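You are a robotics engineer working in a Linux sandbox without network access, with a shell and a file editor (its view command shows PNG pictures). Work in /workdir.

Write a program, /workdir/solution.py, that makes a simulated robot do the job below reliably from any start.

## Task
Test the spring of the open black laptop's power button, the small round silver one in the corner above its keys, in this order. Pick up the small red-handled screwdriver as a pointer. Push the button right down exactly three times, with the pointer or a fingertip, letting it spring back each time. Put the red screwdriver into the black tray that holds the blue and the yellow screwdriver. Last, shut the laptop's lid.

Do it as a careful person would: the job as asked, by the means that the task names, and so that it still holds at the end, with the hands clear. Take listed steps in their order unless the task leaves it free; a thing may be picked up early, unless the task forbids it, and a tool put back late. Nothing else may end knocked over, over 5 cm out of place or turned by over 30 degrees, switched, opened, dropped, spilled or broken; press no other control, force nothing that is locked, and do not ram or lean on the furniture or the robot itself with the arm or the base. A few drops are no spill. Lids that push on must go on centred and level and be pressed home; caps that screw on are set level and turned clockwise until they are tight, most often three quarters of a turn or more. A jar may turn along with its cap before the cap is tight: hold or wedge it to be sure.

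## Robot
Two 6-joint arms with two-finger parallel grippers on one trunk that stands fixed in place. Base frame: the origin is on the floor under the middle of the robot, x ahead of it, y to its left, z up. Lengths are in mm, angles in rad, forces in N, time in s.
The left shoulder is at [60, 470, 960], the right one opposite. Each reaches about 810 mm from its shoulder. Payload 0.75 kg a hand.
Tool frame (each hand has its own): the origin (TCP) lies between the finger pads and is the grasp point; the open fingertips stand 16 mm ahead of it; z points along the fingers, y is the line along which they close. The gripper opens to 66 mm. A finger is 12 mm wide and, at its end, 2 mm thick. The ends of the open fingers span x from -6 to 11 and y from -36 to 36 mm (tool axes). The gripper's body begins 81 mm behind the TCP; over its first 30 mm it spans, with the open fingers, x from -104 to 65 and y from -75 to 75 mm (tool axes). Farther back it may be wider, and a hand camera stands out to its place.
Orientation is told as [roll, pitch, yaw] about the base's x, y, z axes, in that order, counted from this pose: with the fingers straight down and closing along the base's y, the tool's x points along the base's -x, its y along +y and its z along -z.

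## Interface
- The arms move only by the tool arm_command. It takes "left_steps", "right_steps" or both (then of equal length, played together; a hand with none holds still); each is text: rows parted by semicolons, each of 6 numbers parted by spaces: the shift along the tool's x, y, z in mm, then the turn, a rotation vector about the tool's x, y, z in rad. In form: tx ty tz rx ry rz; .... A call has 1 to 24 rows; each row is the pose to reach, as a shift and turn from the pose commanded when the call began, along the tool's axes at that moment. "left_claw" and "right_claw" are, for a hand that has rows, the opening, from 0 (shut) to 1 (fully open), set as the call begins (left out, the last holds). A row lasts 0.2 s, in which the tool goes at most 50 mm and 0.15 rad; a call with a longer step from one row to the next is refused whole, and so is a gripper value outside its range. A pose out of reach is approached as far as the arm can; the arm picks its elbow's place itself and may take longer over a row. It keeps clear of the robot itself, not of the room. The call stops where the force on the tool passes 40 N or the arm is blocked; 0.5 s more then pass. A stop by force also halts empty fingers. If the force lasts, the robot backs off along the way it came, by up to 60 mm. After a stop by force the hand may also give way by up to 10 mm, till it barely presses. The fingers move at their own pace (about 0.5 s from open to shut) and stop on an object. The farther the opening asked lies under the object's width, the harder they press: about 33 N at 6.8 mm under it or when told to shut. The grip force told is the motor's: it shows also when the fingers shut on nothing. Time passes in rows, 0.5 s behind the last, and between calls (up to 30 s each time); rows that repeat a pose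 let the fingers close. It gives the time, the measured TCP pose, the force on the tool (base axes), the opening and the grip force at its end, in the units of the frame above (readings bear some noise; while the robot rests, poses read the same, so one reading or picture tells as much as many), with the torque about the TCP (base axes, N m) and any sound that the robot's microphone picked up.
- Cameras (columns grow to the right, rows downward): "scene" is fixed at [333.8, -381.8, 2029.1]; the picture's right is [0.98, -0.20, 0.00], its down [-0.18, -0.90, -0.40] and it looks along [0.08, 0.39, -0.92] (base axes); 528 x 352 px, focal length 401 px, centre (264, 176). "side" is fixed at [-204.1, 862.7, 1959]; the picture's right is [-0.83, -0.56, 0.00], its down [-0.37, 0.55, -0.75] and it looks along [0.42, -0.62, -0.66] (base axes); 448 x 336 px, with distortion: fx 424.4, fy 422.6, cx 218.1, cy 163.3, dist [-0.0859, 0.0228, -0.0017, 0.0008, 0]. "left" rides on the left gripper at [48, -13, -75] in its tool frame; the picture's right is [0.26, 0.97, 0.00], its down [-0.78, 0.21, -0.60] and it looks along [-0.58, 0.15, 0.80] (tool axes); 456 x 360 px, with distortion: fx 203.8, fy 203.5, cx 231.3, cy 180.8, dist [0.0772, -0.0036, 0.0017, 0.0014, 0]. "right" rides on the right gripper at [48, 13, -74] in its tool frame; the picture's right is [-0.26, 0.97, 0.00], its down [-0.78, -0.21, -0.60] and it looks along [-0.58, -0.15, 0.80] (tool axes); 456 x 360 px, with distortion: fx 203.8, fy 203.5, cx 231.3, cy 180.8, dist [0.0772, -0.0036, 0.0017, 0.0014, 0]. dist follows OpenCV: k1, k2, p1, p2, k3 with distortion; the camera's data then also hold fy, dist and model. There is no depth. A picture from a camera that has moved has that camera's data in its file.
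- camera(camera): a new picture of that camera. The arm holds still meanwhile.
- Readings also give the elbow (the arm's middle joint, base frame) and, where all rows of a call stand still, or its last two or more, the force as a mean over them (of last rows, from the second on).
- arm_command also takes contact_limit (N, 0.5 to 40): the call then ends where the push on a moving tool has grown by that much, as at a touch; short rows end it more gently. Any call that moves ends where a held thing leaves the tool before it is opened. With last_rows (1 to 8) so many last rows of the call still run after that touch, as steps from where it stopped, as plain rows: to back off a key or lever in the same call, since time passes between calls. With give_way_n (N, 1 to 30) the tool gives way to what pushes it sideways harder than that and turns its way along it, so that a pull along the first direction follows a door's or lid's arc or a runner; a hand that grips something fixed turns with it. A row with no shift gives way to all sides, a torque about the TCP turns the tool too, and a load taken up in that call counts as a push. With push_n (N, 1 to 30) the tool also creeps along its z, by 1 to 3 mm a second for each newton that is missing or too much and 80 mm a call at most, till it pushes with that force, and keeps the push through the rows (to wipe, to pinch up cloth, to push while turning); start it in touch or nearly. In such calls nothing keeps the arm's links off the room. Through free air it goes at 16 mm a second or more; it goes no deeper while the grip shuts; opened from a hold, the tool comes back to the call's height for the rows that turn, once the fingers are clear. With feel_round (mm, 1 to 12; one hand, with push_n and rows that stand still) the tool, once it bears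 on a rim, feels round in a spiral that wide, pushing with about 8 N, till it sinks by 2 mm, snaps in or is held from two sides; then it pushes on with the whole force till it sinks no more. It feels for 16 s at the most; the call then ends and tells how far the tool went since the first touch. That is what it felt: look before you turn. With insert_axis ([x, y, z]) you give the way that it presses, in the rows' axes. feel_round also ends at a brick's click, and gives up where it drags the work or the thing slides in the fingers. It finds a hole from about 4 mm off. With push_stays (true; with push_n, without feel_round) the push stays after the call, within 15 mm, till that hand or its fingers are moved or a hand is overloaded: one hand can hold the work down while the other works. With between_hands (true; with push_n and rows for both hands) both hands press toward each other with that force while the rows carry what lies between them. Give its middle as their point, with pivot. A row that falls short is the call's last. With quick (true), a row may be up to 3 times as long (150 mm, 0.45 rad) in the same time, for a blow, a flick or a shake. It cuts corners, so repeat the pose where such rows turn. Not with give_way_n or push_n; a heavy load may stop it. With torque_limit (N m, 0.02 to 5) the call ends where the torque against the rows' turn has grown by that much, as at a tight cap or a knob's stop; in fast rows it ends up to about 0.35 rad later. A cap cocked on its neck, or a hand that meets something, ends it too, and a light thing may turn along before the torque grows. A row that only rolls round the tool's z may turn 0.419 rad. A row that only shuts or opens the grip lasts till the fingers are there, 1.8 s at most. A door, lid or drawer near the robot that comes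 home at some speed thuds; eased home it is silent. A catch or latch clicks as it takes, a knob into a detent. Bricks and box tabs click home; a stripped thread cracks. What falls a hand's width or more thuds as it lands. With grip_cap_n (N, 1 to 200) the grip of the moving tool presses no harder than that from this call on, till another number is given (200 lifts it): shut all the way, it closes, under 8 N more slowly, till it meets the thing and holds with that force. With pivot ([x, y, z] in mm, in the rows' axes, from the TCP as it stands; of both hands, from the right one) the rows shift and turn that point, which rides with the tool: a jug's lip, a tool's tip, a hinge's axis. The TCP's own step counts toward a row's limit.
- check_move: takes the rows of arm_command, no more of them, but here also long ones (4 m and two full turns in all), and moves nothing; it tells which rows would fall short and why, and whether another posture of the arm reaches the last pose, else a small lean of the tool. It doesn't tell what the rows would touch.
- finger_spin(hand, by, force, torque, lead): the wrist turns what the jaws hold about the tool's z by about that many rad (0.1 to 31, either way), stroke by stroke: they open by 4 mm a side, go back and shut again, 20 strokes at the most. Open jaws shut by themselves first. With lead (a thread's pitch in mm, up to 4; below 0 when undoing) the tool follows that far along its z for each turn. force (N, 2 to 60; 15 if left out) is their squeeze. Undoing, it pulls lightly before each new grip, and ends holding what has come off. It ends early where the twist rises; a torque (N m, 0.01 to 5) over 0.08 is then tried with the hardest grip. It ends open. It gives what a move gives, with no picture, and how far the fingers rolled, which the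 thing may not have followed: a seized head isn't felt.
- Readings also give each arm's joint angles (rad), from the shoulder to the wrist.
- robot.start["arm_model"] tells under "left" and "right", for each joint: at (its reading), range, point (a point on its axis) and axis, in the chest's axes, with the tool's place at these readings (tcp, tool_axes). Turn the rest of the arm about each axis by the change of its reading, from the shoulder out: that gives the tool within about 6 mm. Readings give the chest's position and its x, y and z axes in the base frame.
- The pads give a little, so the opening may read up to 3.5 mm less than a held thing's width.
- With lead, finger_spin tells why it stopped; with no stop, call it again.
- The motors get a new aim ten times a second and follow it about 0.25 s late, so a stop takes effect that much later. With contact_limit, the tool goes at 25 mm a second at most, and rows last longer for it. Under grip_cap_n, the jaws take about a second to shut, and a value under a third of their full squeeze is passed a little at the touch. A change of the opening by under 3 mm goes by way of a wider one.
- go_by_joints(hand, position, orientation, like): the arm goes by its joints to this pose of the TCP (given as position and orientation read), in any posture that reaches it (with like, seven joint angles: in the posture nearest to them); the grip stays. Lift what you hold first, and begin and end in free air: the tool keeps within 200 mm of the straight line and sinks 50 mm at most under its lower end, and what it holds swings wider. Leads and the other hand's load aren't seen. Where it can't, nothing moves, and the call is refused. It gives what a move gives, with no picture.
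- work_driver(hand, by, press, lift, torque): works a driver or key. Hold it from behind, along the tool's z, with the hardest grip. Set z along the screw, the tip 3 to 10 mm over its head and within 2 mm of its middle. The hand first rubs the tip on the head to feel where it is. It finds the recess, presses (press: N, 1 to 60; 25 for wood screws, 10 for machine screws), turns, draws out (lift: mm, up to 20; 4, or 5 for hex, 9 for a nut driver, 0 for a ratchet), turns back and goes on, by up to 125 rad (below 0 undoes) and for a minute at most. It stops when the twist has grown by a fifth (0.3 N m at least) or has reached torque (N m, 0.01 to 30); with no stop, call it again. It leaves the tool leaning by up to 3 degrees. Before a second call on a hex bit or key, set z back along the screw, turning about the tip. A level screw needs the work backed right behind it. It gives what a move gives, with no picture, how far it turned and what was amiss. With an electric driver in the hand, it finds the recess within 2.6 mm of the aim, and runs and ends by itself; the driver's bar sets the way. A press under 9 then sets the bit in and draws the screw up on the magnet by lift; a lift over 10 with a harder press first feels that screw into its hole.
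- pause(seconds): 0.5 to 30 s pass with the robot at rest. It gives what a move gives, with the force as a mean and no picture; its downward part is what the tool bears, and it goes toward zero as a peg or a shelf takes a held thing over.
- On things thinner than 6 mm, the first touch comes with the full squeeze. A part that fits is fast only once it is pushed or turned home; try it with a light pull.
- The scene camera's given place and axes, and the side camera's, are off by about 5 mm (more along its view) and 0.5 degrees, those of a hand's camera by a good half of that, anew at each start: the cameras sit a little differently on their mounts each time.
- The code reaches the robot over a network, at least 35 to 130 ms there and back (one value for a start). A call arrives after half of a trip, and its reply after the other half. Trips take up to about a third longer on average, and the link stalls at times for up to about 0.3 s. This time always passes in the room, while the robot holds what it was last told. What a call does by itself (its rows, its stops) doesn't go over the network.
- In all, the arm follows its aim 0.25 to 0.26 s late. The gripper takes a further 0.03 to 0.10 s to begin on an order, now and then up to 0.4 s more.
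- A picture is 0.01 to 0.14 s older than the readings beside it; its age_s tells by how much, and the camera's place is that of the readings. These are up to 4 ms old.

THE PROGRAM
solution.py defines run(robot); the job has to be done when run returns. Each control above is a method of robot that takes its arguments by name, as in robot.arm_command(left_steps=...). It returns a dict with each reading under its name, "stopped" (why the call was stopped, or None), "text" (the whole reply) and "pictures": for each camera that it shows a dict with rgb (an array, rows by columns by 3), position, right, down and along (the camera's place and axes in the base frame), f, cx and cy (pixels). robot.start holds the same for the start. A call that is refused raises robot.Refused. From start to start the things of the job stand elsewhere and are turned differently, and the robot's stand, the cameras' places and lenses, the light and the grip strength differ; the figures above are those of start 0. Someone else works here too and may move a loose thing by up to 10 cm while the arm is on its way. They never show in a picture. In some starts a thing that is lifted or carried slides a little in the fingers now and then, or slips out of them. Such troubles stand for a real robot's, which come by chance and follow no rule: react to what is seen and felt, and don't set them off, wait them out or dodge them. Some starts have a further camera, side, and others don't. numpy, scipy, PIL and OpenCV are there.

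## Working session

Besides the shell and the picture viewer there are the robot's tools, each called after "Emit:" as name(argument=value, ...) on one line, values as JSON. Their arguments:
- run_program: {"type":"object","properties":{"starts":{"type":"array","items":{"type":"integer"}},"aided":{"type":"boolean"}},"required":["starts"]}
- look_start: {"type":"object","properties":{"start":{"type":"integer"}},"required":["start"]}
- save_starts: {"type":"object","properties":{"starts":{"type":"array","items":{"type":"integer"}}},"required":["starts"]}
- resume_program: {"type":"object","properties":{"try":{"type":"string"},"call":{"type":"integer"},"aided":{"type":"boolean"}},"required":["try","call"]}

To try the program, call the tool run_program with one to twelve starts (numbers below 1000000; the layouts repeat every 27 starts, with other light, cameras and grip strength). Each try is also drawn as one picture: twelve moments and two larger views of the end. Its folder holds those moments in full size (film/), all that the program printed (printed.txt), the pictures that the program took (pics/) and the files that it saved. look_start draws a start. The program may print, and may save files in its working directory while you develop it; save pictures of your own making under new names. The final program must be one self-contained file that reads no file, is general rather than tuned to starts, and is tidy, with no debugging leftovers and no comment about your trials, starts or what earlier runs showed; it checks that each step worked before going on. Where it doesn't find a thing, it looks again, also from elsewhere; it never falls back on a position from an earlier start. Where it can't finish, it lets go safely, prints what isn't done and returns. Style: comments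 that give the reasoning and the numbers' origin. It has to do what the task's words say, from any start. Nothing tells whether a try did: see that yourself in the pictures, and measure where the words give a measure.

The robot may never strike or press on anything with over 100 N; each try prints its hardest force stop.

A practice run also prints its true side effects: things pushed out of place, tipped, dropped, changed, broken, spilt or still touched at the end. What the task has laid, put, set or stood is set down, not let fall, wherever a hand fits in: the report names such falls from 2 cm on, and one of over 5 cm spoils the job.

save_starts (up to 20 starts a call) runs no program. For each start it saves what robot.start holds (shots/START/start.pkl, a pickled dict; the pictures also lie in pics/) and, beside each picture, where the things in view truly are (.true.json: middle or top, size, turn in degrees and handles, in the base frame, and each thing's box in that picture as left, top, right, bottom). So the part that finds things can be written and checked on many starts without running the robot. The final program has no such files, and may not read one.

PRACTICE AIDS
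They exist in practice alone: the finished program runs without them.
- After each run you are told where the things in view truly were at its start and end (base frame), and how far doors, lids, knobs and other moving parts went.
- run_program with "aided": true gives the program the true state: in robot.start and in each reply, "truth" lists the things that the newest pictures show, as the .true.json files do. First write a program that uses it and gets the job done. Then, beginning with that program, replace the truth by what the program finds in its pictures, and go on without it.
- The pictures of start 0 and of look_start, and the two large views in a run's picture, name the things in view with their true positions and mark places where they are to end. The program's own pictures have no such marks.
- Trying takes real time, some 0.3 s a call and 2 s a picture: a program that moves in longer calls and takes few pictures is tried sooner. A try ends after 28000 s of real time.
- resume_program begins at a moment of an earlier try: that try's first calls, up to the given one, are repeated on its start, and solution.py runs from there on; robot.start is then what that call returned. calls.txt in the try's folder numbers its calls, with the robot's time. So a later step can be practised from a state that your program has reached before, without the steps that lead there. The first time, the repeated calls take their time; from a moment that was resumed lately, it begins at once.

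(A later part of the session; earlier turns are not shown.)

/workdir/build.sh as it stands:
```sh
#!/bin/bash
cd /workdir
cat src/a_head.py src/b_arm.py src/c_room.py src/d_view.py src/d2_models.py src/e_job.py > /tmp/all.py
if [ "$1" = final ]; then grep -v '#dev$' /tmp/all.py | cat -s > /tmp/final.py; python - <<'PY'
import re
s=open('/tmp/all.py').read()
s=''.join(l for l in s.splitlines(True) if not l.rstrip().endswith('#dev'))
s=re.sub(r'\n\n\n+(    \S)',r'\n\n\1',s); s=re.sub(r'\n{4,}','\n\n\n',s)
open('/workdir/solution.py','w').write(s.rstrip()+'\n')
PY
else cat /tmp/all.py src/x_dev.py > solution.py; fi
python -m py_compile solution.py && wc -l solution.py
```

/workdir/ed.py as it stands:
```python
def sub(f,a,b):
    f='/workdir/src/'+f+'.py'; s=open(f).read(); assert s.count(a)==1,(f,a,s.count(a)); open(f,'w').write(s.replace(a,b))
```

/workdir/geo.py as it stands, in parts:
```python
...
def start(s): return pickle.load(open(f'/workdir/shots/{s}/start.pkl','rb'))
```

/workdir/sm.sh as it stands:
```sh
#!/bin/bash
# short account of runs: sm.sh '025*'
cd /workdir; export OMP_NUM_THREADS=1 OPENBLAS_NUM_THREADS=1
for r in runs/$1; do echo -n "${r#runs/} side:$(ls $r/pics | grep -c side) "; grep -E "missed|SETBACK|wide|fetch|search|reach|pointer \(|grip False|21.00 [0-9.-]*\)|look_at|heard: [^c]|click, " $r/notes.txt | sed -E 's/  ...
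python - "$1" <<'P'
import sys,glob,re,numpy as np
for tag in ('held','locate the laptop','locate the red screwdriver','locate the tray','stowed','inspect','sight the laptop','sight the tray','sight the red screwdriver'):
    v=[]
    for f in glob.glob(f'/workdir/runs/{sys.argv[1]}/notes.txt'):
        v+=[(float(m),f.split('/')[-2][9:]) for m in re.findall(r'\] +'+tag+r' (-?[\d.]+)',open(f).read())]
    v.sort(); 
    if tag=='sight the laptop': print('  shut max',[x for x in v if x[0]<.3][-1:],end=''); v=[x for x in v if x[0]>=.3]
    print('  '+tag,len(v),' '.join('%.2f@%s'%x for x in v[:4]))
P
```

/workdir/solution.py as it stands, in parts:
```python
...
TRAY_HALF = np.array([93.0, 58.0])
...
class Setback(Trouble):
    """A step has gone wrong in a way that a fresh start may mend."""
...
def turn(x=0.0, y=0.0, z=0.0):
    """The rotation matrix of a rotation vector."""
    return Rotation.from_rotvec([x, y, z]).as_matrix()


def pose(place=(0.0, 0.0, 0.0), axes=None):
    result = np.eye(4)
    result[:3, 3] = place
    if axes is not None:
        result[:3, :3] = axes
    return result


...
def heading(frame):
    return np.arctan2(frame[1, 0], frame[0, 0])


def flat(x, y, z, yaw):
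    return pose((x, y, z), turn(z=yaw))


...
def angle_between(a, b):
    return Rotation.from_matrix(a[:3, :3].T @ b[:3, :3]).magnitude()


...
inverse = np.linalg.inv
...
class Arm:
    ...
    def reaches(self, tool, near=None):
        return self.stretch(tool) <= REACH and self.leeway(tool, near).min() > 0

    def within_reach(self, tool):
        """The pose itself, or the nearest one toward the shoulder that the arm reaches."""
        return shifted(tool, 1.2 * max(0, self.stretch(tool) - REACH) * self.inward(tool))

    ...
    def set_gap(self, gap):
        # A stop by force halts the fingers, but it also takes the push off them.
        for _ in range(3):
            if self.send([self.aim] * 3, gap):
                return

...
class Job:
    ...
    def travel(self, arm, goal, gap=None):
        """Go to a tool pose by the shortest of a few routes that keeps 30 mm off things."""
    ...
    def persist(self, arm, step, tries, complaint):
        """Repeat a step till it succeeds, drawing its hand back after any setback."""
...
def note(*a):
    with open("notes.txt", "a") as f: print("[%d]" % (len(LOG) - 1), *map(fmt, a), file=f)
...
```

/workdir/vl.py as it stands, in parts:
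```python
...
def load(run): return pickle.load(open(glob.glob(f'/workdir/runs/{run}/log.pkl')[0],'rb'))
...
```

Emit:
run_program(starts=[300,304,307,308,310], aided=true)

```text
start 300: the program ran to its end; ended at 309 s after 99 calls; force stops 0; side effects: none; picture: runs/036_start300/film.png
truly, at the start (base frame, mm): precision screwdriver middle [669.0, -384.0, 887.0], turned 23.0 degrees; screwdriver tray top [469.0, -250.0, 884.0], turned 110.0 degrees; laptop lid middle [483.0, 50.0, 1017.0], turned to 85.3 degrees (shut 0.0, open 120.0); scrubbing brush middle [447.0, 550.0, 922.0], turned 0.0 degrees; plastic offcut middle [394.0, -322.0, 922.0], turned 55.0 degrees; vice jaw middle [360.0, 740.0, 950.0], slid to 0.0 (shut 0.0, open 80.0); vice screw bar middle [285.0, 740.0, 926.0], turned to 0.0 degrees (shut 0.0, open -200.0); precision screwdriver middle [473.0, -263.0, 891.0], turned 106.0 degrees; screwdriver tray middle [469.0, -250.0, 900.0], turned 106.0 degrees; precision screwdriver middle [458.0, -214.0, 891.0], turned 106.0 degrees; edge connector strip middle [448.0, 241.0, 881.0], turned -114.0 degrees; antenna lead middle [392.0, -137.0, 870.0]
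truly, at the end (base frame, mm): precision screwdriver middle [468.0, -243.0, 891.0], turned 106.0 degrees; screwdriver tray top [469.0, -250.0, 884.0], turned 110.0 degrees; laptop lid middle [382.0, 42.0, 912.0], turned to -0.0 degrees (shut 0.0, open 120.0); scrubbing brush middle [447.0, 550.0, 922.0], turned 0.0 degrees; plastic offcut middle [394.0, -321.0, 922.0], turned 55.0 degrees; vice jaw middle [360.0, 740.0, 950.0], slid to 0.0 (shut 0.0, open 80.0); precision screwdriver middle [473.0, -263.0, 891.0], turned 106.0 degrees; vice screw bar middle [285.0, 740.0, 926.0], turned to 0.0 degrees (shut 0.0, open -200.0); screwdriver tray middle [469.0, -250.0, 900.0], turned 106.0 degrees; edge connector strip middle [448.0, 241.0, 881.0], turned -114.0 degrees; precision screwdriver middle [458.0, -213.0, 891.0], turned 106.0 degrees; memory board middle [539.0, 291.0, 881.0], turned 2.0 degrees; antenna lead middle [392.0, -136.0, 870.0]; antenna lead middle [412.0, -142.0, 868.0]; board fragment middle [650.0, -550.0, 884.0], turned -90.0 degrees; coax socket middle [603.0, 249.0, 885.0], turned -76.0 degrees
truly, parts that move: laptop lid turns from 0 (shut) to 120 (open) degrees: 85.3 at the start, -0 to 85.3 on the way, -0 at the end; vice jaw slides from 0 (shut) to 80 (open) mm: 0 at the start, 0 to 0 on the way, 0 at the end; vice screw bar turns from 0 (shut) to -200 (open) degrees: 0 at the start, 0 to 0 on the way, 0 at the end; laptop power button slides from 0 (shut) to 1 (open) mm: -0 at the start, -0 to 1.1 on the way, -0 at the end
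All done.

start 304: the program ran to its end; ended at 315 s after 98 calls; force stops 0; side effects: none; picture: runs/036_start304/film.png
truly, at the start (base frame, mm): precision screwdriver middle [576.0, -397.0, 887.0], turned -35.0 degrees; screwdriver tray top [432.0, -241.0, 884.0], turned -90.0 degrees; laptop lid middle [433.0, 50.0, 1017.0], turned to 85.3 degrees (shut 0.0, open 120.0); scrubbing brush middle [397.0, 550.0, 922.0], turned 0.0 degrees; vice jaw middle [310.0, 740.0, 950.0], slid to 0.0 (shut 0.0, open 80.0); precision screwdriver middle [430.0, -279.0, 891.0], turned -93.0 degrees; vice screw bar middle [235.0, 740.0, 926.0], turned to 0.0 degrees (shut 0.0, open -200.0); edge connector strip middle [398.0, 241.0, 881.0], turned -114.0 degrees; screwdriver tray middle [432.0, -241.0, 900.0], turned -93.0 degrees; precision screwdriver middle [433.0, -227.0, 891.0], turned -93.0 degrees; board fragment middle [600.0, -550.0, 884.0], turned -90.0 degrees; plastic offcut middle [527.0, -199.0, 922.0], turned -145.0 degrees; coax socket middle [553.0, 249.0, 885.0], turned -76.0 degrees; board fragment middle [567.0, -243.0, 896.0], turned 131.0 degrees; antenna lead middle [363.0, -142.0, 868.0]; antenna lead middle [342.0, -137.0, 870.0]
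truly, at the end (base frame, mm): precision screwdriver middle [429.0, -251.0, 891.0], turned -94.0 degrees; screwdriver tray top [432.0, -241.0, 884.0], turned -90.0 degrees; laptop lid middle [332.0, 42.0, 912.0], turned to -0.0 degrees (shut 0.0, open 120.0); scrubbing brush middle [397.0, 550.0, 922.0], turned 0.0 degrees; vice jaw middle [310.0, 740.0, 950.0], slid to 0.0 (shut 0.0, open 80.0); precision screwdriver middle [430.0, -279.0, 891.0], turned -93.0 degrees; vice screw bar middle [235.0, 740.0, 926.0], turned to 0.0 degrees (shut 0.0, open -200.0); edge connector strip middle [398.0, 241.0, 881.0], turned -114.0 degrees; screwdriver tray middle [432.0, -241.0, 900.0], turned -93.0 degrees; precision screwdriver middle [433.0, -227.0, 891.0], turned -93.0 degrees; board fragment middle [600.0, -550.0, 884.0], turned -90.0 degrees; plastic offcut middle [527.0, -199.0, 922.0], turned -145.0 degrees; coax socket middle [553.0, 249.0, 885.0], turned -76.0 degrees; board fragment middle [567.0, -243.0, 896.0], turned 131.0 degrees; antenna lead middle [362.0, -143.0, 868.0]; antenna lead middle [342.0, -137.0, 870.0]
truly, parts that move: laptop lid turns from 0 (shut) to 120 (open) degrees: 85.3 at the start, -0 to 85.3 on the way, -0 at the end; vice jaw slides from 0 (shut) to 80 (open) mm: 0 at the start, 0 to 0 on the way, 0 at the end; vice screw bar turns from 0 (shut) to -200 (open) degrees: 0 at the start, 0 to 0 on the way, 0 at the end; laptop power button slides from 0 (shut) to 1 (open) mm: -0 at the start, -0 to 1.1 on the way, -0 at the end
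All done.

start 307: the program ran to its end; ended at 343 s after 118 calls; force stops 0; side effects: none; picture: runs/036_start307/film.png
truly, at the start (base frame, mm): precision screwdriver middle [459.0, -247.0, 887.0], turned 17.0 degrees; screwdriver tray top [532.0, -91.0, 884.0], turned -90.0 degrees; laptop lid middle [533.0, 200.0, 1017.0], turned to 85.3 degrees (shut 0.0, open 120.0); edge connector strip middle [498.0, 391.0, 881.0], turned -114.0 degrees; scrubbing brush middle [497.0, 700.0, 922.0], turned 0.0 degrees; memory board middle [589.0, 441.0, 881.0], turned 2.0 degrees; laptop middle [434.0, 193.0, 894.0], turned -86.0 degrees; coax socket middle [638.0, 420.0, 885.0], turned -76.0 degrees
truly, at the end (base frame, mm): precision screwdriver middle [531.0, -101.0, 891.0], turned 87.0 degrees; screwdriver tray top [532.0, -91.0, 884.0], turned -90.0 degrees; laptop lid middle [432.0, 192.0, 912.0], turned to -0.0 degrees (shut 0.0, open 120.0); edge connector strip middle [498.0, 391.0, 881.0], turned -114.0 degrees; scrubbing brush middle [497.0, 700.0, 922.0], turned 0.0 degrees; memory board middle [589.0, 441.0, 881.0], turned 2.0 degrees; laptop middle [434.0, 192.0, 894.0], turned -87.0 degrees; coax socket middle [638.0, 420.0, 885.0], turned -76.0 degrees; coax socket middle [653.0, 399.0, 885.0], turned -76.0 degrees; coax socket middle [660.0, 438.0, 885.0], turned -38.0 degrees; coax socket middle [668.0, 419.0, 885.0], turned -22.0 degrees; coax socket middle [689.0, 460.0, 885.0], turned -140.0 degrees
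truly, parts that move: laptop lid turns from 0 (shut) to 120 (open) degrees: 85.3 at the start, -0 to 85.3 on the way, -0 at the end; laptop power button slides from 0 (shut) to 1 (open) mm: -0 at the start, -0 to 1.1 on the way, -0 at the end
All done.

start 308: the program ran to its end; ended at 364 s after 137 calls; force stops 0; side effects: none; picture: runs/036_start308/film.png
truly, at the start (base frame, mm): precision screwdriver middle [483.0, -377.0, 887.0], turned 97.0 degrees; screwdriver tray top [532.0, -241.0, 884.0], turned -90.0 degrees; laptop lid middle [533.0, 50.0, 1017.0], turned to 85.3 degrees (shut 0.0, open 120.0); scrubbing brush middle [497.0, 550.0, 922.0], turned 0.0 degrees; vice screw bar middle [335.0, 740.0, 926.0], turned to 0.0 degrees (shut 0.0, open -200.0); vice jaw middle [410.0, 740.0, 950.0], slid to 0.0 (shut 0.0, open 80.0); precision screwdriver middle [530.0, -279.0, 891.0], turned -93.0 degrees; screwdriver tray middle [532.0, -241.0, 900.0], turned -93.0 degrees; memory board middle [589.0, 291.0, 881.0], turned 2.0 degrees; precision screwdriver middle [533.0, -227.0, 891.0], turned -93.0 degrees; spray bottle trigger middle [645.0, 748.0, 1105.0], turned to -0.0 degrees (shut 0.0, open 20.0)
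truly, at the end (base frame, mm): precision screwdriver middle [530.0, -256.0, 891.0], turned 86.0 degrees; screwdriver tray top [532.0, -239.0, 884.0], turned -90.0 degrees; laptop lid middle [432.0, 42.0, 912.0], turned to -0.0 degrees (shut 0.0, open 120.0); scrubbing brush middle [497.0, 550.0, 922.0], turned 0.0 degrees; vice screw bar middle [335.0, 740.0, 926.0], turned to 0.0 degrees (shut 0.0, open -200.0); vice jaw middle [410.0, 740.0, 950.0], slid to 0.0 (shut 0.0, open 80.0); precision screwdriver middle [530.0, -281.0, 891.0], turned -94.0 degrees; screwdriver tray middle [532.0, -239.0, 900.0], turned -94.0 degrees; memory board middle [589.0, 291.0, 881.0], turned 2.0 degrees; precision screwdriver middle [534.0, -215.0, 891.0], turned -93.0 degrees; spray bottle trigger middle [645.0, 748.0, 1105.0], turned to -0.0 degrees (shut 0.0, open 20.0); antenna lead middle [462.0, -142.0, 868.0]
truly, parts that move: laptop lid turns from 0 (shut) to 120 (open) degrees: 85.3 at the start, -0 to 85.3 on the way, -0 at the end; vice screw bar turns from 0 (shut) to -200 (open) degrees: 0 at the start, 0 to 0 on the way, 0 at the end; vice jaw slides from 0 (shut) to 80 (open) mm: 0 at the start, 0 to 0 on the way, 0 at the end; spray bottle trigger turns from 0 (shut) to 20 (open) degrees: -0 at the start, -0 to -0 on the way, -0 at the end; laptop power button slides from 0 (shut) to 1 (open) mm: -0 at the start, -0 to 1.1 on the way, -0 at the end
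All done.

start 310: the program ran to its end; ended at 400 s after 153 calls; force stops 0; side effects: none; picture: runs/036_start310/film.png
truly, at the start (base frame, mm): precision screwdriver middle [558.0, -468.0, 887.0], turned 37.0 degrees; screwdriver tray top [452.0, -270.0, 884.0], turned 117.0 degrees; laptop lid middle [483.0, 50.0, 1017.0], turned to 85.3 degrees (shut 0.0, open 120.0); plastic offcut middle [387.0, -350.0, 922.0], turned 62.0 degrees; scrubbing brush middle [447.0, 550.0, 922.0], turned 0.0 degrees; vice jaw middle [360.0, 740.0, 950.0], slid to 0.0 (shut 0.0, open 80.0); precision screwdriver middle [458.0, -283.0, 891.0], turned 114.0 degrees; vice screw bar middle [285.0, 740.0, 926.0], turned to 0.0 degrees (shut 0.0, open -200.0); screwdriver tray middle [452.0, -270.0, 900.0], turned 113.0 degrees; precision screwdriver middle [437.0, -235.0, 891.0], turned 114.0 degrees; spray bottle trigger middle [595.0, 748.0, 1105.0], turned to -0.0 degrees (shut 0.0, open 20.0); memory board middle [539.0, 291.0, 881.0], turned 2.0 degrees; coax socket middle [588.0, 270.0, 885.0], turned -76.0 degrees; antenna lead middle [392.0, -137.0, 870.0]
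truly, at the end (base frame, mm): precision screwdriver middle [447.0, -260.0, 891.0], turned 113.0 degrees; screwdriver tray top [453.0, -271.0, 884.0], turned 117.0 degrees; laptop lid middle [382.0, 42.0, 912.0], turned to -0.0 degrees (shut 0.0, open 120.0); plastic offcut middle [387.0, -351.0, 922.0], turned 62.0 degrees; scrubbing brush middle [447.0, 550.0, 922.0], turned 0.0 degrees; precision screwdriver middle [459.0, -285.0, 891.0], turned 114.0 degrees; vice jaw middle [360.0, 740.0, 950.0], slid to 0.0 (shut 0.0, open 80.0); vice screw bar middle [285.0, 740.0, 926.0], turned to 0.0 degrees (shut 0.0, open -200.0); precision screwdriver middle [438.0, -238.0, 891.0], turned 114.0 degrees; screwdriver tray middle [453.0, -271.0, 900.0], turned 114.0 degrees; memory board middle [539.0, 291.0, 881.0], turned 2.0 degrees; spray bottle trigger middle [595.0, 748.0, 1105.0], turned to -0.0 degrees (shut 0.0, open 20.0); coax socket middle [588.0, 270.0, 885.0], turned -76.0 degrees; antenna lead middle [412.0, -142.0, 868.0]; board fragment middle [650.0, -550.0, 884.0], turned -90.0 degrees; board fragment middle [617.0, -243.0, 896.0], turned 131.0 degrees
truly, parts that move: laptop lid turns from 0 (shut) to 120 (open) degrees: 85.3 at the start, -0 to 85.3 on the way, -0 at the end; vice jaw slides from 0 (shut) to 80 (open) mm: 0 at the start, 0 to 0 on the way, 0 at the end; vice screw bar turns from 0 (shut) to -200 (open) degrees: 0 at the start, 0 to 0 on the way, 0 at the end; spray bottle trigger turns from 0 (shut) to 20 (open) degrees: -0 at the start, -0 to -0 on the way, -0 at the end; disk eraser switch turns from -22 (shut) to 22 (open) degrees: -22 at the start, -22 to -22 on the way, -22 at the end; laptop power button slides from 0 (shut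) to 1 (open) mm: -0 at the start, -0 to 1.1 on the way, -0 at the end
All done.
```

```bash
cd /workdir && export OMP_NUM_THREADS=1 OPENBLAS_NUM_THREADS=1 && cp /tmp/final_035.py solution.py; ./sm.sh '036*'; python tr.py '036*'; for s in 307 308 310; do echo "== $s"; grep -E "shut|SETBACK|!!|held" runs/036_start$s/notes.txt | cut -c1-190 | head -14; done; python - <<'P'
import pickle,numpy as np
for s in (307,308,310):
    L=pickle.load(open(f'/workdir/runs/036_start{s}/log.pkl','rb'))
    print(s,[(i,round(o['clock'],1),o['right_finger_gap'],o['right_gripper_force']) for i,(n,k,o) in enumerate(L) if n=='arm_command' and o['right_finger_gap']<14][:14])
P
```

```text
036_start300 side:18 [36] pointer (61 25 -30 10.12)
036_start304 side:18 [36] pointer (61 25 -30 10.88)
036_start307 side:22 [29] SETBACK slipped out of the fingers False [ 448.5 -208.3 912.5]; [54] pointer (67 25 -50 12.01)
036_start308 side:24 [30] SETBACK slipped out of the fingers False [ 438.2 -379.7 998.5]; [47] SETBACK slipped out of the fingers False [ 440.7 -382.3 911.4]; [112] look_at [ 531.3 -245. 879.1] 330 75 0; [72] pointer (58 28 -35 7.68)
036_start310 side:28 [31] SETBACK slipped out of the fingers False [ 431.3 -441.5 1024.7]; [52] SETBACK slipped out of the fingers False [ 468.1 -445.7 958.9]; [69] SETBACK slipped out of the fingers False [ 461.3 -458.5 913.2]; [129] look_at [ 452.6 -272. 879.8] 330 75 0; [93] pointer (61 28 -35 9.57)
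  held 68 0.48@307 0.48@307 0.51@307 0.52@310
  locate the laptop 38 0.45@304 0.46@300 0.48@300 0.48@300
  locate the red screwdriver 35 0.60@304 0.61@304 0.63@304 0.65@307
  locate the tray 23 0.38@307 0.42@304 0.42@304 0.43@304
  stowed 5 0.66@304 0.69@307 0.69@310 0.70@300
  inspect 10 0.53@304 0.63@304 0.66@307 0.66@307
  shut max [(0.17, '308')]  sight the laptop 24 0.52@308 0.52@308 0.53@308 0.53@308
  sight the tray 6 0.47@310 0.65@304 0.68@308 0.69@300
  sight the red screwdriver 17 0.27@308 0.49@310 0.50@308 0.62@307
036_start300 70:RED [-202  141    3]; 98:lid [-101   -8 -105]
036_start304 67:RED [-147  145    3]; 97:lid [-101   -8 -105]
036_start307 26:RED [1 2 0]; 89:RED [ 71 142   3]; 96:RED [0 2 1]; 117:lid [-101   -8 -105]
036_start308 52:RED [3 0 0]; 108:RED [ 45 125   4]; 114:RED [-1 -4  0]; 114:tray [0 2 0]; 114:screwd [ 0 -2  0]; 114:screwd [ 1 12  0]; 136:lid [-101   -8 -105]
036_start310 34:RED [-60 -22   0]; 55:RED [-6  2  0]; 72:RED [ 0 -4  0]; 125:RED [-45 230   3]; 131:RED [0 2 1]; 131:screwd [ 1 -2  0]; 131:screwd [ 1 -3  0]; 152:lid [-101   -8 -105]
== 307
[24] shut t=89 at [ 448.4 -209.4  895.7] err [-0.7 -1.2 -1.4] ang 0.8 qerr [ 1  7 -7 -5 12  6] bias [ 0  0 -7  2  0 -1] F [-3.9, -2.2, 0.3] gap 12.1
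[26]    held 0.63 [37.7  1.8 18.4] [-0.6  0. ] [63. 62.]
[29]    !! stopped in row 1 (right hand): the held thing left the tool; the commanded pose is now the measured one []
[29] SETBACK the red screwdriver has slipped out of the fingers False [ 448.5 -208.3  912.5]
[45] shut t=127 at [ 447.3 -206.6  895.9] err [-3.2 -0.5 -1.9] ang 0.9 qerr [3 3 2 0 8 1] bias [ 0 13 -8  2  3 -1] F [4.0, 1.6, 0.8] gap 12.1
[47]    held 0.61 [35.1  1.2  9.2] [ 0.3 -0.8] [61. 61.]
[54]    held 0.62 [39.7  1.8  6.8] [-0.3  3.3] [62. 64. 64.]
[56]    held 0.61 [39.5  2.   6.5] [-0.5  3.7] [61. 62. 62.]
[58]    held 0.64 [39.8  2.1  6.5] [-0.7  3.7] [64. 64. 64.]
[60]    held 0.57 [39.6  2.2  6.5] [-0.6  3.7] [57. 57. 57.]
[62]    held 0.48 [39.5  2.2  6.4] [-0.7  3.7] [48. 50. 50.]
[63]    !! None ['heard: click']
[67]    held 0.48 [39.7  2.1  5.7] [-0.5  4.6] [48. 50. 50.]
[68]    !! None ['heard: click']
== 308
[25] shut t=90 at [ 438.9 -383.1  896.4] err [-0.5 -1.1 -0.3] ang 0.7 qerr [-1  4 -6 -2 14  0] bias [-1  6 -4 -1 -1  1] F [7.4, 1.7, 2.2] gap 11.9
[27]    held 0.61 [33.9 -0.7  9.6] [ 0.2 -0.4] [61. 61.]
[30]    !! stopped in row 8 (right hand): the held thing left the tool; the commanded pose is now the measured one []
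[30] SETBACK the red screwdriver has slipped out of the fingers False [ 438.2 -379.7  998.5]
[46] shut t=129 at [ 439.4 -382.8  896.8] err [-1.2 -1.5 -0.2] ang 0.6 qerr [-2  1 -1 -3  9  7] bias [ 5 12 -6  0 -3  3] F [11.9, 2.4, 2.8] gap 11.9
[47] SETBACK the red screwdriver has slipped out of the fingers False [ 440.7 -382.3  911.4]
[48]    !! stopped in row 3 (right hand): the held thing left the tool; the commanded pose is now the measured one []
[65] shut t=156 at [ 440.3 -379.5  896.3] err [-1.8  2.3 -0.7] ang 0.7 qerr [ 3  4 -5  9 11 -4] bias [ 2  8 -9  0  2  3] F [4.8, 3.9, 0.8] gap 11.9
[67]    held 0.61 [31.8 -0.3 11.7] [-0.8 -1.9] [61. 61.]
[72]    held 0.69 [33.1  1.7  7.1] [-0.4  0.4] [61. 69. 69.]
[74]    held 0.66 [33.1  1.6  7. ] [-0.2  0.4] [66. 67. 67.]
[76]    held 0.64 [33.2  1.5  6.9] [-0.1  0.5] [64. 64. 64.]
[78]    held 0.63 [33.3  1.4  6.9] [-0.   0.5] [63. 63. 63.]
[80]    held 0.59 [33.4  1.3  6.9] [0.  0.4] [59. 59. 59.]
== 310
[26] shut t=98 at [ 530.5 -433.4  896.3] err [-1.1  0.5 -0.9] ang 0.8 qerr [ 1  6 -7  0 13 -5] bias [ 0  3 -4 -3  2 -2] F [6.2, 0.4, -0.7] gap 11.8
[28]    held 0.63 [34.5 -0.8  9.4] [ 0.2 -0.5] [63. 63.]
[31]    !! stopped in row 9 (right hand): the held thing left the tool; the commanded pose is now the measured one []
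[31] SETBACK the red screwdriver has slipped out of the fingers False [ 431.3 -441.5 1024.7]
[47] shut t=139 at [ 464.9 -458.7  896.3] err [-1.4  0.9 -1.6] ang 0.9 qerr [ 2  8 -6  0 14  3] bias [ 2  2 -1 -4  2  1] F [5.4, 0.6, 0.2] gap 11.8
[49]    held 0.66 [33.1 -1.   9.7] [ 0.2 -1.2] [66. 66.]
[52]    !! stopped in row 9 (right hand): the held thing left the tool; the commanded pose is now the measured one []
[52] SETBACK the red screwdriver has slipped out of the fingers False [ 468.1 -445.7  958.9]
[68] shut t=176 at [ 458.3 -458.7  896.4] err [-2.6 -0.8 -1.3] ang 1.0 qerr [ 1  6 -4 -7 15 -2] bias [ 3  6 -4 -5 -5  1] F [2.7, -0.8, -0.5] gap 11.8
[69] SETBACK the red screwdriver has slipped out of the fingers False [ 461.3 -458.5  913.2]
[70]    !! stopped in row 3 (right hand): the held thing left the tool; the commanded pose is now the measured one []
[85] shut t=199 at [ 460.  -461.1  896.2] err [-1.7  0.9 -0.9] ang 0.6 qerr [ 1  3 -2  5  9 -5] bias [ 2 -2 -4 -5 -5  2] F [16.6, -0.3, 1.5] gap 11.7
[87]    held 0.66 [32.9 -1.  10.1] [ 0.2 -1.4] [66. 66.]
[93]    held 0.59 [32.   0.2 10. ] [-0.1 -1.2] [59. 60. 60.]
307 [(24, 89.3, 12.1, 33.4), (25, 90.8, 13.3, 0.1), (29, 101.6, 0.0, 25.5), (30, 103.4, 0.0, 25.4), (31, 105.4, 0.0, 25.4), (45, 127.3, 12.1, 32.7), (46, 129.1, 12.1, 33.1), (50, 143.9, 12.1, 33.0), (51, 148.4, 12.1, 33.0), (52, 153.0, 12.1, 33.6), (53, 155.0, 12.1, 32.7), (55, 161.2, 12.1, 32.3), (57, 167.8, 12.1, 32.9), (59, 173.8, 12.1, 33.5)]
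308 [(25, 89.8, 11.9, 26.6), (26, 91.4, 11.9, 25.6), (30, 104.9, 0.0, 20.2), (31, 106.5, 0.0, 20.7), (32, 108.4, 0.0, 20.3), (46, 129.1, 11.9, 25.5), (47, 130.6, 0.0, 18.1), (48, 131.6, 0.0, 17.9), (49, 132.8, 0.0, 18.2), (50, 133.9, 0.0, 17.9), (51, 135.7, 0.0, 18.6), (65, 155.6, 11.9, 25.7), (66, 157.2, 11.9, 26.3), (70, 171.6, 11.9, 26.1)]
310 [(26, 98.2, 11.8, 32.5), (27, 99.9, 11.8, 33.0), (31, 113.9, 0.0, 24.3), (32, 115.4, 0.0, 25.2), (33, 117.2, 0.0, 25.1), (47, 138.6, 11.8, 32.5), (48, 140.2, 11.8, 33.0), (52, 152.9, 0.0, 25.4), (53, 154.4, 0.0, 25.5), (54, 156.4, 0.0, 26.1), (68, 175.6, 11.8, 32.9), (69, 177.1, 0.0, 25.4), (70, 178.1, 0.0, 26.0), (71, 179.9, 0.0, 25.9)]
```

```bash
cd /workdir && export OMP_NUM_THREADS=1 OPENBLAS_NUM_THREADS=1 && cat > t60.py <<'P'
import pickle,glob,re,numpy as np,sys
np.set_printoptions(precision=1,suppress=True,linewidth=200)
rows=[]
for r in sorted(glob.glob('/workdir/runs/0[23]*')):
    if int(r.split('/')[-1][:3])<29: continue
    try: L=pickle.load(open(r+'/log.pkl','rb')); N=open(r+'/notes.txt').read().splitlines()
    except Exception: continue
    for i,l in enumerate(N):
        if re.match(r'\[\d+\] shut',l):
            k=int(l[1:l.index(']')])
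            nxt=N[i+1:i+8]
            held=next((x for x in nxt[:2] if ' held 0' in x),None)
            slip=next((x for x in nxt if 'SETBACK' in x),None)
            g=[(L[j][2]['right_finger_gap'],L[j][2]['right_gripper_force']) for j in range(k,min(k+3,len(L)))]
            if held:
                v=[float(x) for x in re.findall(r'-?\d+\.\d*',held)[:6]]
            else: v=[np.nan]*6
            rows.append((r[-12:],v,g,slip and slip[slip.rindex('['):]))
ok=np.array([x[1] for x in rows if not x[3] and not np.isnan(x[1][0])])
print(len(rows),'grips; without slip: mean',ok.mean(0),'sd',ok.std(0),'min',ok.min(0),'max',ok.max(0))
for x in rows:
    if x[3] or x[1][3]>11.5 or abs(x[1][5])>3.5: print(*x)
P
python t60.py
```

```text
Traceback (most recent call last):
  File "/workdir/t60.py", line 14, in <module>
    g=[(L[j][2]['right_finger_gap'],L[j][2]['right_gripper_force']) for j in range(k,min(k+3,len(L)))]
        ~~~~~~~^^^^^^^^^^^^^^^^^^^^
KeyError: 'right_finger_gap'
```

```bash
cd /workdir && export OMP_NUM_THREADS=1 OPENBLAS_NUM_THREADS=1 && sed -i "s/g=\[(L\[j\]\[2\]\['right_finger_gap'\],L\[j\]\[2\]\['right_gripper_force'\]) for j in range(k,min(k+3,len(L)))\]/g=[(L[j][2]['right_finger_gap'],L[j][2]['right_gripper_force']) for j in range(k,min(k+3,len(L))) if 'right_finger_gap' in L[j][2]]/" t60.py && python t60.py
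```

```text
100 grips; without slip: mean [ 0.6 34.7 -0.1  9.9 -0.  -0.3] sd [0.1 1.4 1.2 2.9 0.7 2.4] min [ 0.5 31.8 -2.9 -0.5 -1.2 -9.2] max [ 0.7 37.3  2.6 19.4  1.9  2.7]
029_start212 [0.65, 33.1, 1.6, 12.7, -0.6, 2.5] [(11.6, 32.8), (11.6, 32.4)] None
029_start219 [0.58, 33.5, 0.4, 12.3, 0.3, 2.2] [(11.8, 31.8), (11.8, 31.9)] [ 555.2 -361.6 1025.6]
029_start220 [nan, nan, nan, nan, nan, nan] [(10.6, 20.6), (0.0, 16.7), (0.0, 16.7)] [ 711.6 -285.   908.2]
029_start223 [0.58, 36.2, -2.6, 17.4, 0.6, -4.9] [(12.0, 27.0), (12.0, 27.2)] [ 490.6 -382.8 1051. ]
029_start223 [nan, nan, nan, nan, nan, nan] [(12.0, 27.4), (12.0, 27.1), (0.0, 20.9)] [ 576.9 -360.3  913.8]
029_start223 [0.62, 35.2, -2.5, 17.5, 0.2, -4.8] [(12.0, 27.0), (12.0, 27.1)] None
/029_start66 [0.59, 33.5, -2.7, 14.7, 0.0, 0.0] [(11.8, 32.3), (11.8, 31.6), (11.8, 31.4)] None
030_start219 [0.61, 34.9, 1.0, 12.6, -0.4, -0.2] [(11.8, 32.0), (11.8, 32.2)] None
030_start222 [0.61, 35.5, -1.3, 15.3, 1.0, -8.6] [(12.0, 33.3), (11.6, 33.0), (11.6, 32.7)] None
030_start223 [0.62, 36.5, -1.5, 13.3, 0.5, -4.6] [(12.0, 27.0), (12.0, 27.0)] [ 590.5 -329.   939.1]
030_start223 [0.61, 35.0, -1.6, 13.9, 0.5, -5.0] [(11.8, 27.0), (11.8, 26.9)] None
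030_start235 [0.64, 35.5, -1.3, 9.1, -0.9, 0.9] [(11.9, 32.6), (11.9, 33.2)] [ 427.3 -452.7 1005. ]
031_start108 [0.67, 35.6, 0.8, 15.7, -0.4, -3.7] [(11.8, 33.3), (11.8, 32.8)] None
031_start111 [0.6, 37.6, -0.5, 17.4, 0.6, 2.6] [(11.8, 32.8), (13.2, 0.1)] [ 649.5 -341.1  914.2]
032_start113 [0.58, 32.9, -1.1, 13.0, 0.4, -2.2] [(12.0, 32.9), (12.0, 32.3)] None
032_start114 [0.66, 35.7, 0.6, 9.1, 0.0, 1.2] [(12.0, 32.6), (12.0, 33.3)] [ 537.  -252.4 1001.1]
032_start114 [0.65, 35.5, 0.2, 17.2, -0.3, -9.2] [(12.0, 32.8), (12.0, 32.7)] None
032_start115 [0.51, 36.3, 1.3, 11.7, 0.0, -4.9] [(12.1, 24.9), (12.1, 25.3)] None
032_start121 [0.62, 33.9, 0.7, 9.7, -0.5, -0.6] [(12.0, 32.4), (12.0, 33.0)] [ 436.5 -439.4 1017. ]
033_start135 [0.63, 34.5, 1.0, 19.4, -0.6, -5.5] [(12.1, 33.8), (12.1, 33.0), (12.1, 33.1)] None
034_start138 [0.57, 34.5, -0.4, 11.6, 1.4, 1.2] [(11.9, 31.0), (11.9, 30.9)] None
034_start142 [0.57, 36.7, -2.7, 13.6, 0.9, -5.0] [(11.8, 30.8), (11.8, 30.9)] [ 600.1 -364.7  908.4]
034_start142 [0.55, 37.0, -2.6, 13.8, 1.0, -4.8] [(11.8, 30.9), (11.8, 31.2)] None
036_start304 [0.59, 35.0, 0.7, 16.2, 0.2, -5.1] [(12.0, 26.2), (12.0, 27.1)] None
036_start307 [0.63, 37.7, 1.8, 18.4, -0.6, 0.0] [(12.1, 33.4), (13.3, 0.1)] [ 448.5 -208.3  912.5]
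036_start308 [0.61, 33.9, -0.7, 9.6, 0.2, -0.4] [(11.9, 26.6), (11.9, 25.6)] [ 438.2 -379.7  998.5]
036_start308 [nan, nan, nan, nan, nan, nan] [(11.9, 25.5), (0.0, 18.1), (0.0, 17.9)] [ 440.7 -382.3  911.4]
036_start308 [0.61, 31.8, -0.3, 11.7, -0.8, -1.9] [(11.9, 25.7), (11.9, 26.3)] None
036_start310 [0.63, 34.5, -0.8, 9.4, 0.2, -0.5] [(11.8, 32.5), (11.8, 33.0)] [ 431.3 -441.5 1024.7]
036_start310 [0.66, 33.1, -1.0, 9.7, 0.2, -1.2] [(11.8, 32.5), (11.8, 33.0)] [ 468.1 -445.7  958.9]
036_start310 [nan, nan, nan, nan, nan, nan] [(11.8, 32.9), (0.0, 25.4), (0.0, 26.0)] [ 461.3 -458.5  913.2]
```

```bash
cd /workdir && python - <<'P'
from ed import sub
sub('e_job','''        self.persist(self.right, self.use_driver, 8, "the red screwdriver does not stay put")
''','''        # The screwdriver may slip several times running, and each slip uses up a try.
        self.persist(self.right, self.use_driver, 12, "the red screwdriver does not stay put")
''')
sub('e_job','''                complaint = str(setback)
''','''                complaint = str(setback)
                print("Setback:", complaint)
''')
P
cat > src/z_stress.py <<'P'


# test hook: after the first pick-up, let the screwdriver go at an awkward place
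CASES = {669: "across", 705: "keys", 511: "lean_in", 508: "on_others", 576: "lean_out", 544: "beside", 460: "across",
         459: "lean_in", 483: "keys", 591: "on_others", 558: "lean_out"}
_pick = Job.pick_up
def _pick_and_drop(self):
    _pick(self)
    if getattr(self, "dropped", False): return
    self.dropped = True
    arm = self.right
    reds = [t for t in self.link.robot.start["truth"] if "precision" in str(t)]
    x0 = min(CASES, key=lambda x: min(abs(x - t["middle"][0]) + 1000 * (t["middle"][2] > 889) for t in reds))
    case = FORCE or CASES[x0]
    tray = self.tray if np.cos(heading(self.tray)) > 0 else self.tray @ pose(axes=turn(z=np.pi))
    best = None
    for flip in (0, np.pi):
        # place: frame of the screwdriver's centre of mass (50 mm from the cap)
        place = {"across": tray @ flat(10, 0, 60, np.pi / 2 + flip) @ pose((-25, 0, 0)),
                 "lean_in": tray @ flat(-10, 0, 70, np.radians(60) + flip) @ pose((25, 0, 0)),
                 "on_others": tray @ flat(0, 5, 90, np.radians(15) + flip) @ pose((-25, 0, 0)),
                 "lean_out": tray @ flat(-20, 0, 65, np.pi / 2 + flip) @ pose((-80, 0, 0)),
                 "beside": tray @ flat(-TRAY_HALF[0] - 12, 0, 60, np.pi / 2 + flip) @ pose((-25, 0, 0)),
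                 "keys": self.laptop @ flat(-130, 30, 50, np.radians(60) + flip)}[case]
        tool = place @ pose((-50, 0, 0)) @ inverse(self.held)
        cost = 1000 * (not arm.reaches(tool)) + angle_between(tool, arm.tool)
        if best is None or cost < best[0]: best = cost, tool
    self.travel(arm, arm.within_reach(best[1]))
    arm.holding = False
    arm.set_gap(25); arm.set_gap(0)
    note("TEST DROP", case, best[0], arm.tool[:3, 3])
    raise Setback("test drop " + case)
Job.pick_up = _pick_and_drop
FORCE = None
P
./build.sh && cat src/z_stress.py >> solution.py && python - <<'P'
import pickle
L=pickle.load(open('/workdir/runs/036_start300/log.pkl','rb')); print(L[0][2]['truth'][:2])
P
```

```text
1686 solution.py
[{'name': 'precision screwdriver', 'centre': [669.0, -384.0, 887.0], 'size': [13.0, 154.0, 13.0], 'yaw': 23.0, 'tilt': 0, 'foot_top_z': [880.0, 893.0]}, {'name': 'screwdriver tray', 'top': [469.0, -250.0, 884.0], 'size': [104.0, 174.0], 'yaw': 110.0}]
```

```bash
cd /workdir && sed -i 's/t\["middle"\]/t["centre"]/g; s/tray @ flat(-TRAY_HALF\[0\] - 12, 0, 60, np.pi \/ 2 + flip)/tray @ flat(0, -TRAY_HALF[1] - 14, 60, flip)/' src/z_stress.py && grep -n beside src/z_stress.py && ./build.sh && cat src/z_stress.py >> solution.py && python -m py_compile solution.py
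```

```text
4:CASES = {669: "across", 705: "keys", 511: "lean_in", 508: "on_others", 576: "lean_out", 544: "beside", 460: "across",
23:                 "beside": tray @ flat(0, -TRAY_HALF[1] - 14, 60, flip) @ pose((-25, 0, 0)),
1686 solution.py
```

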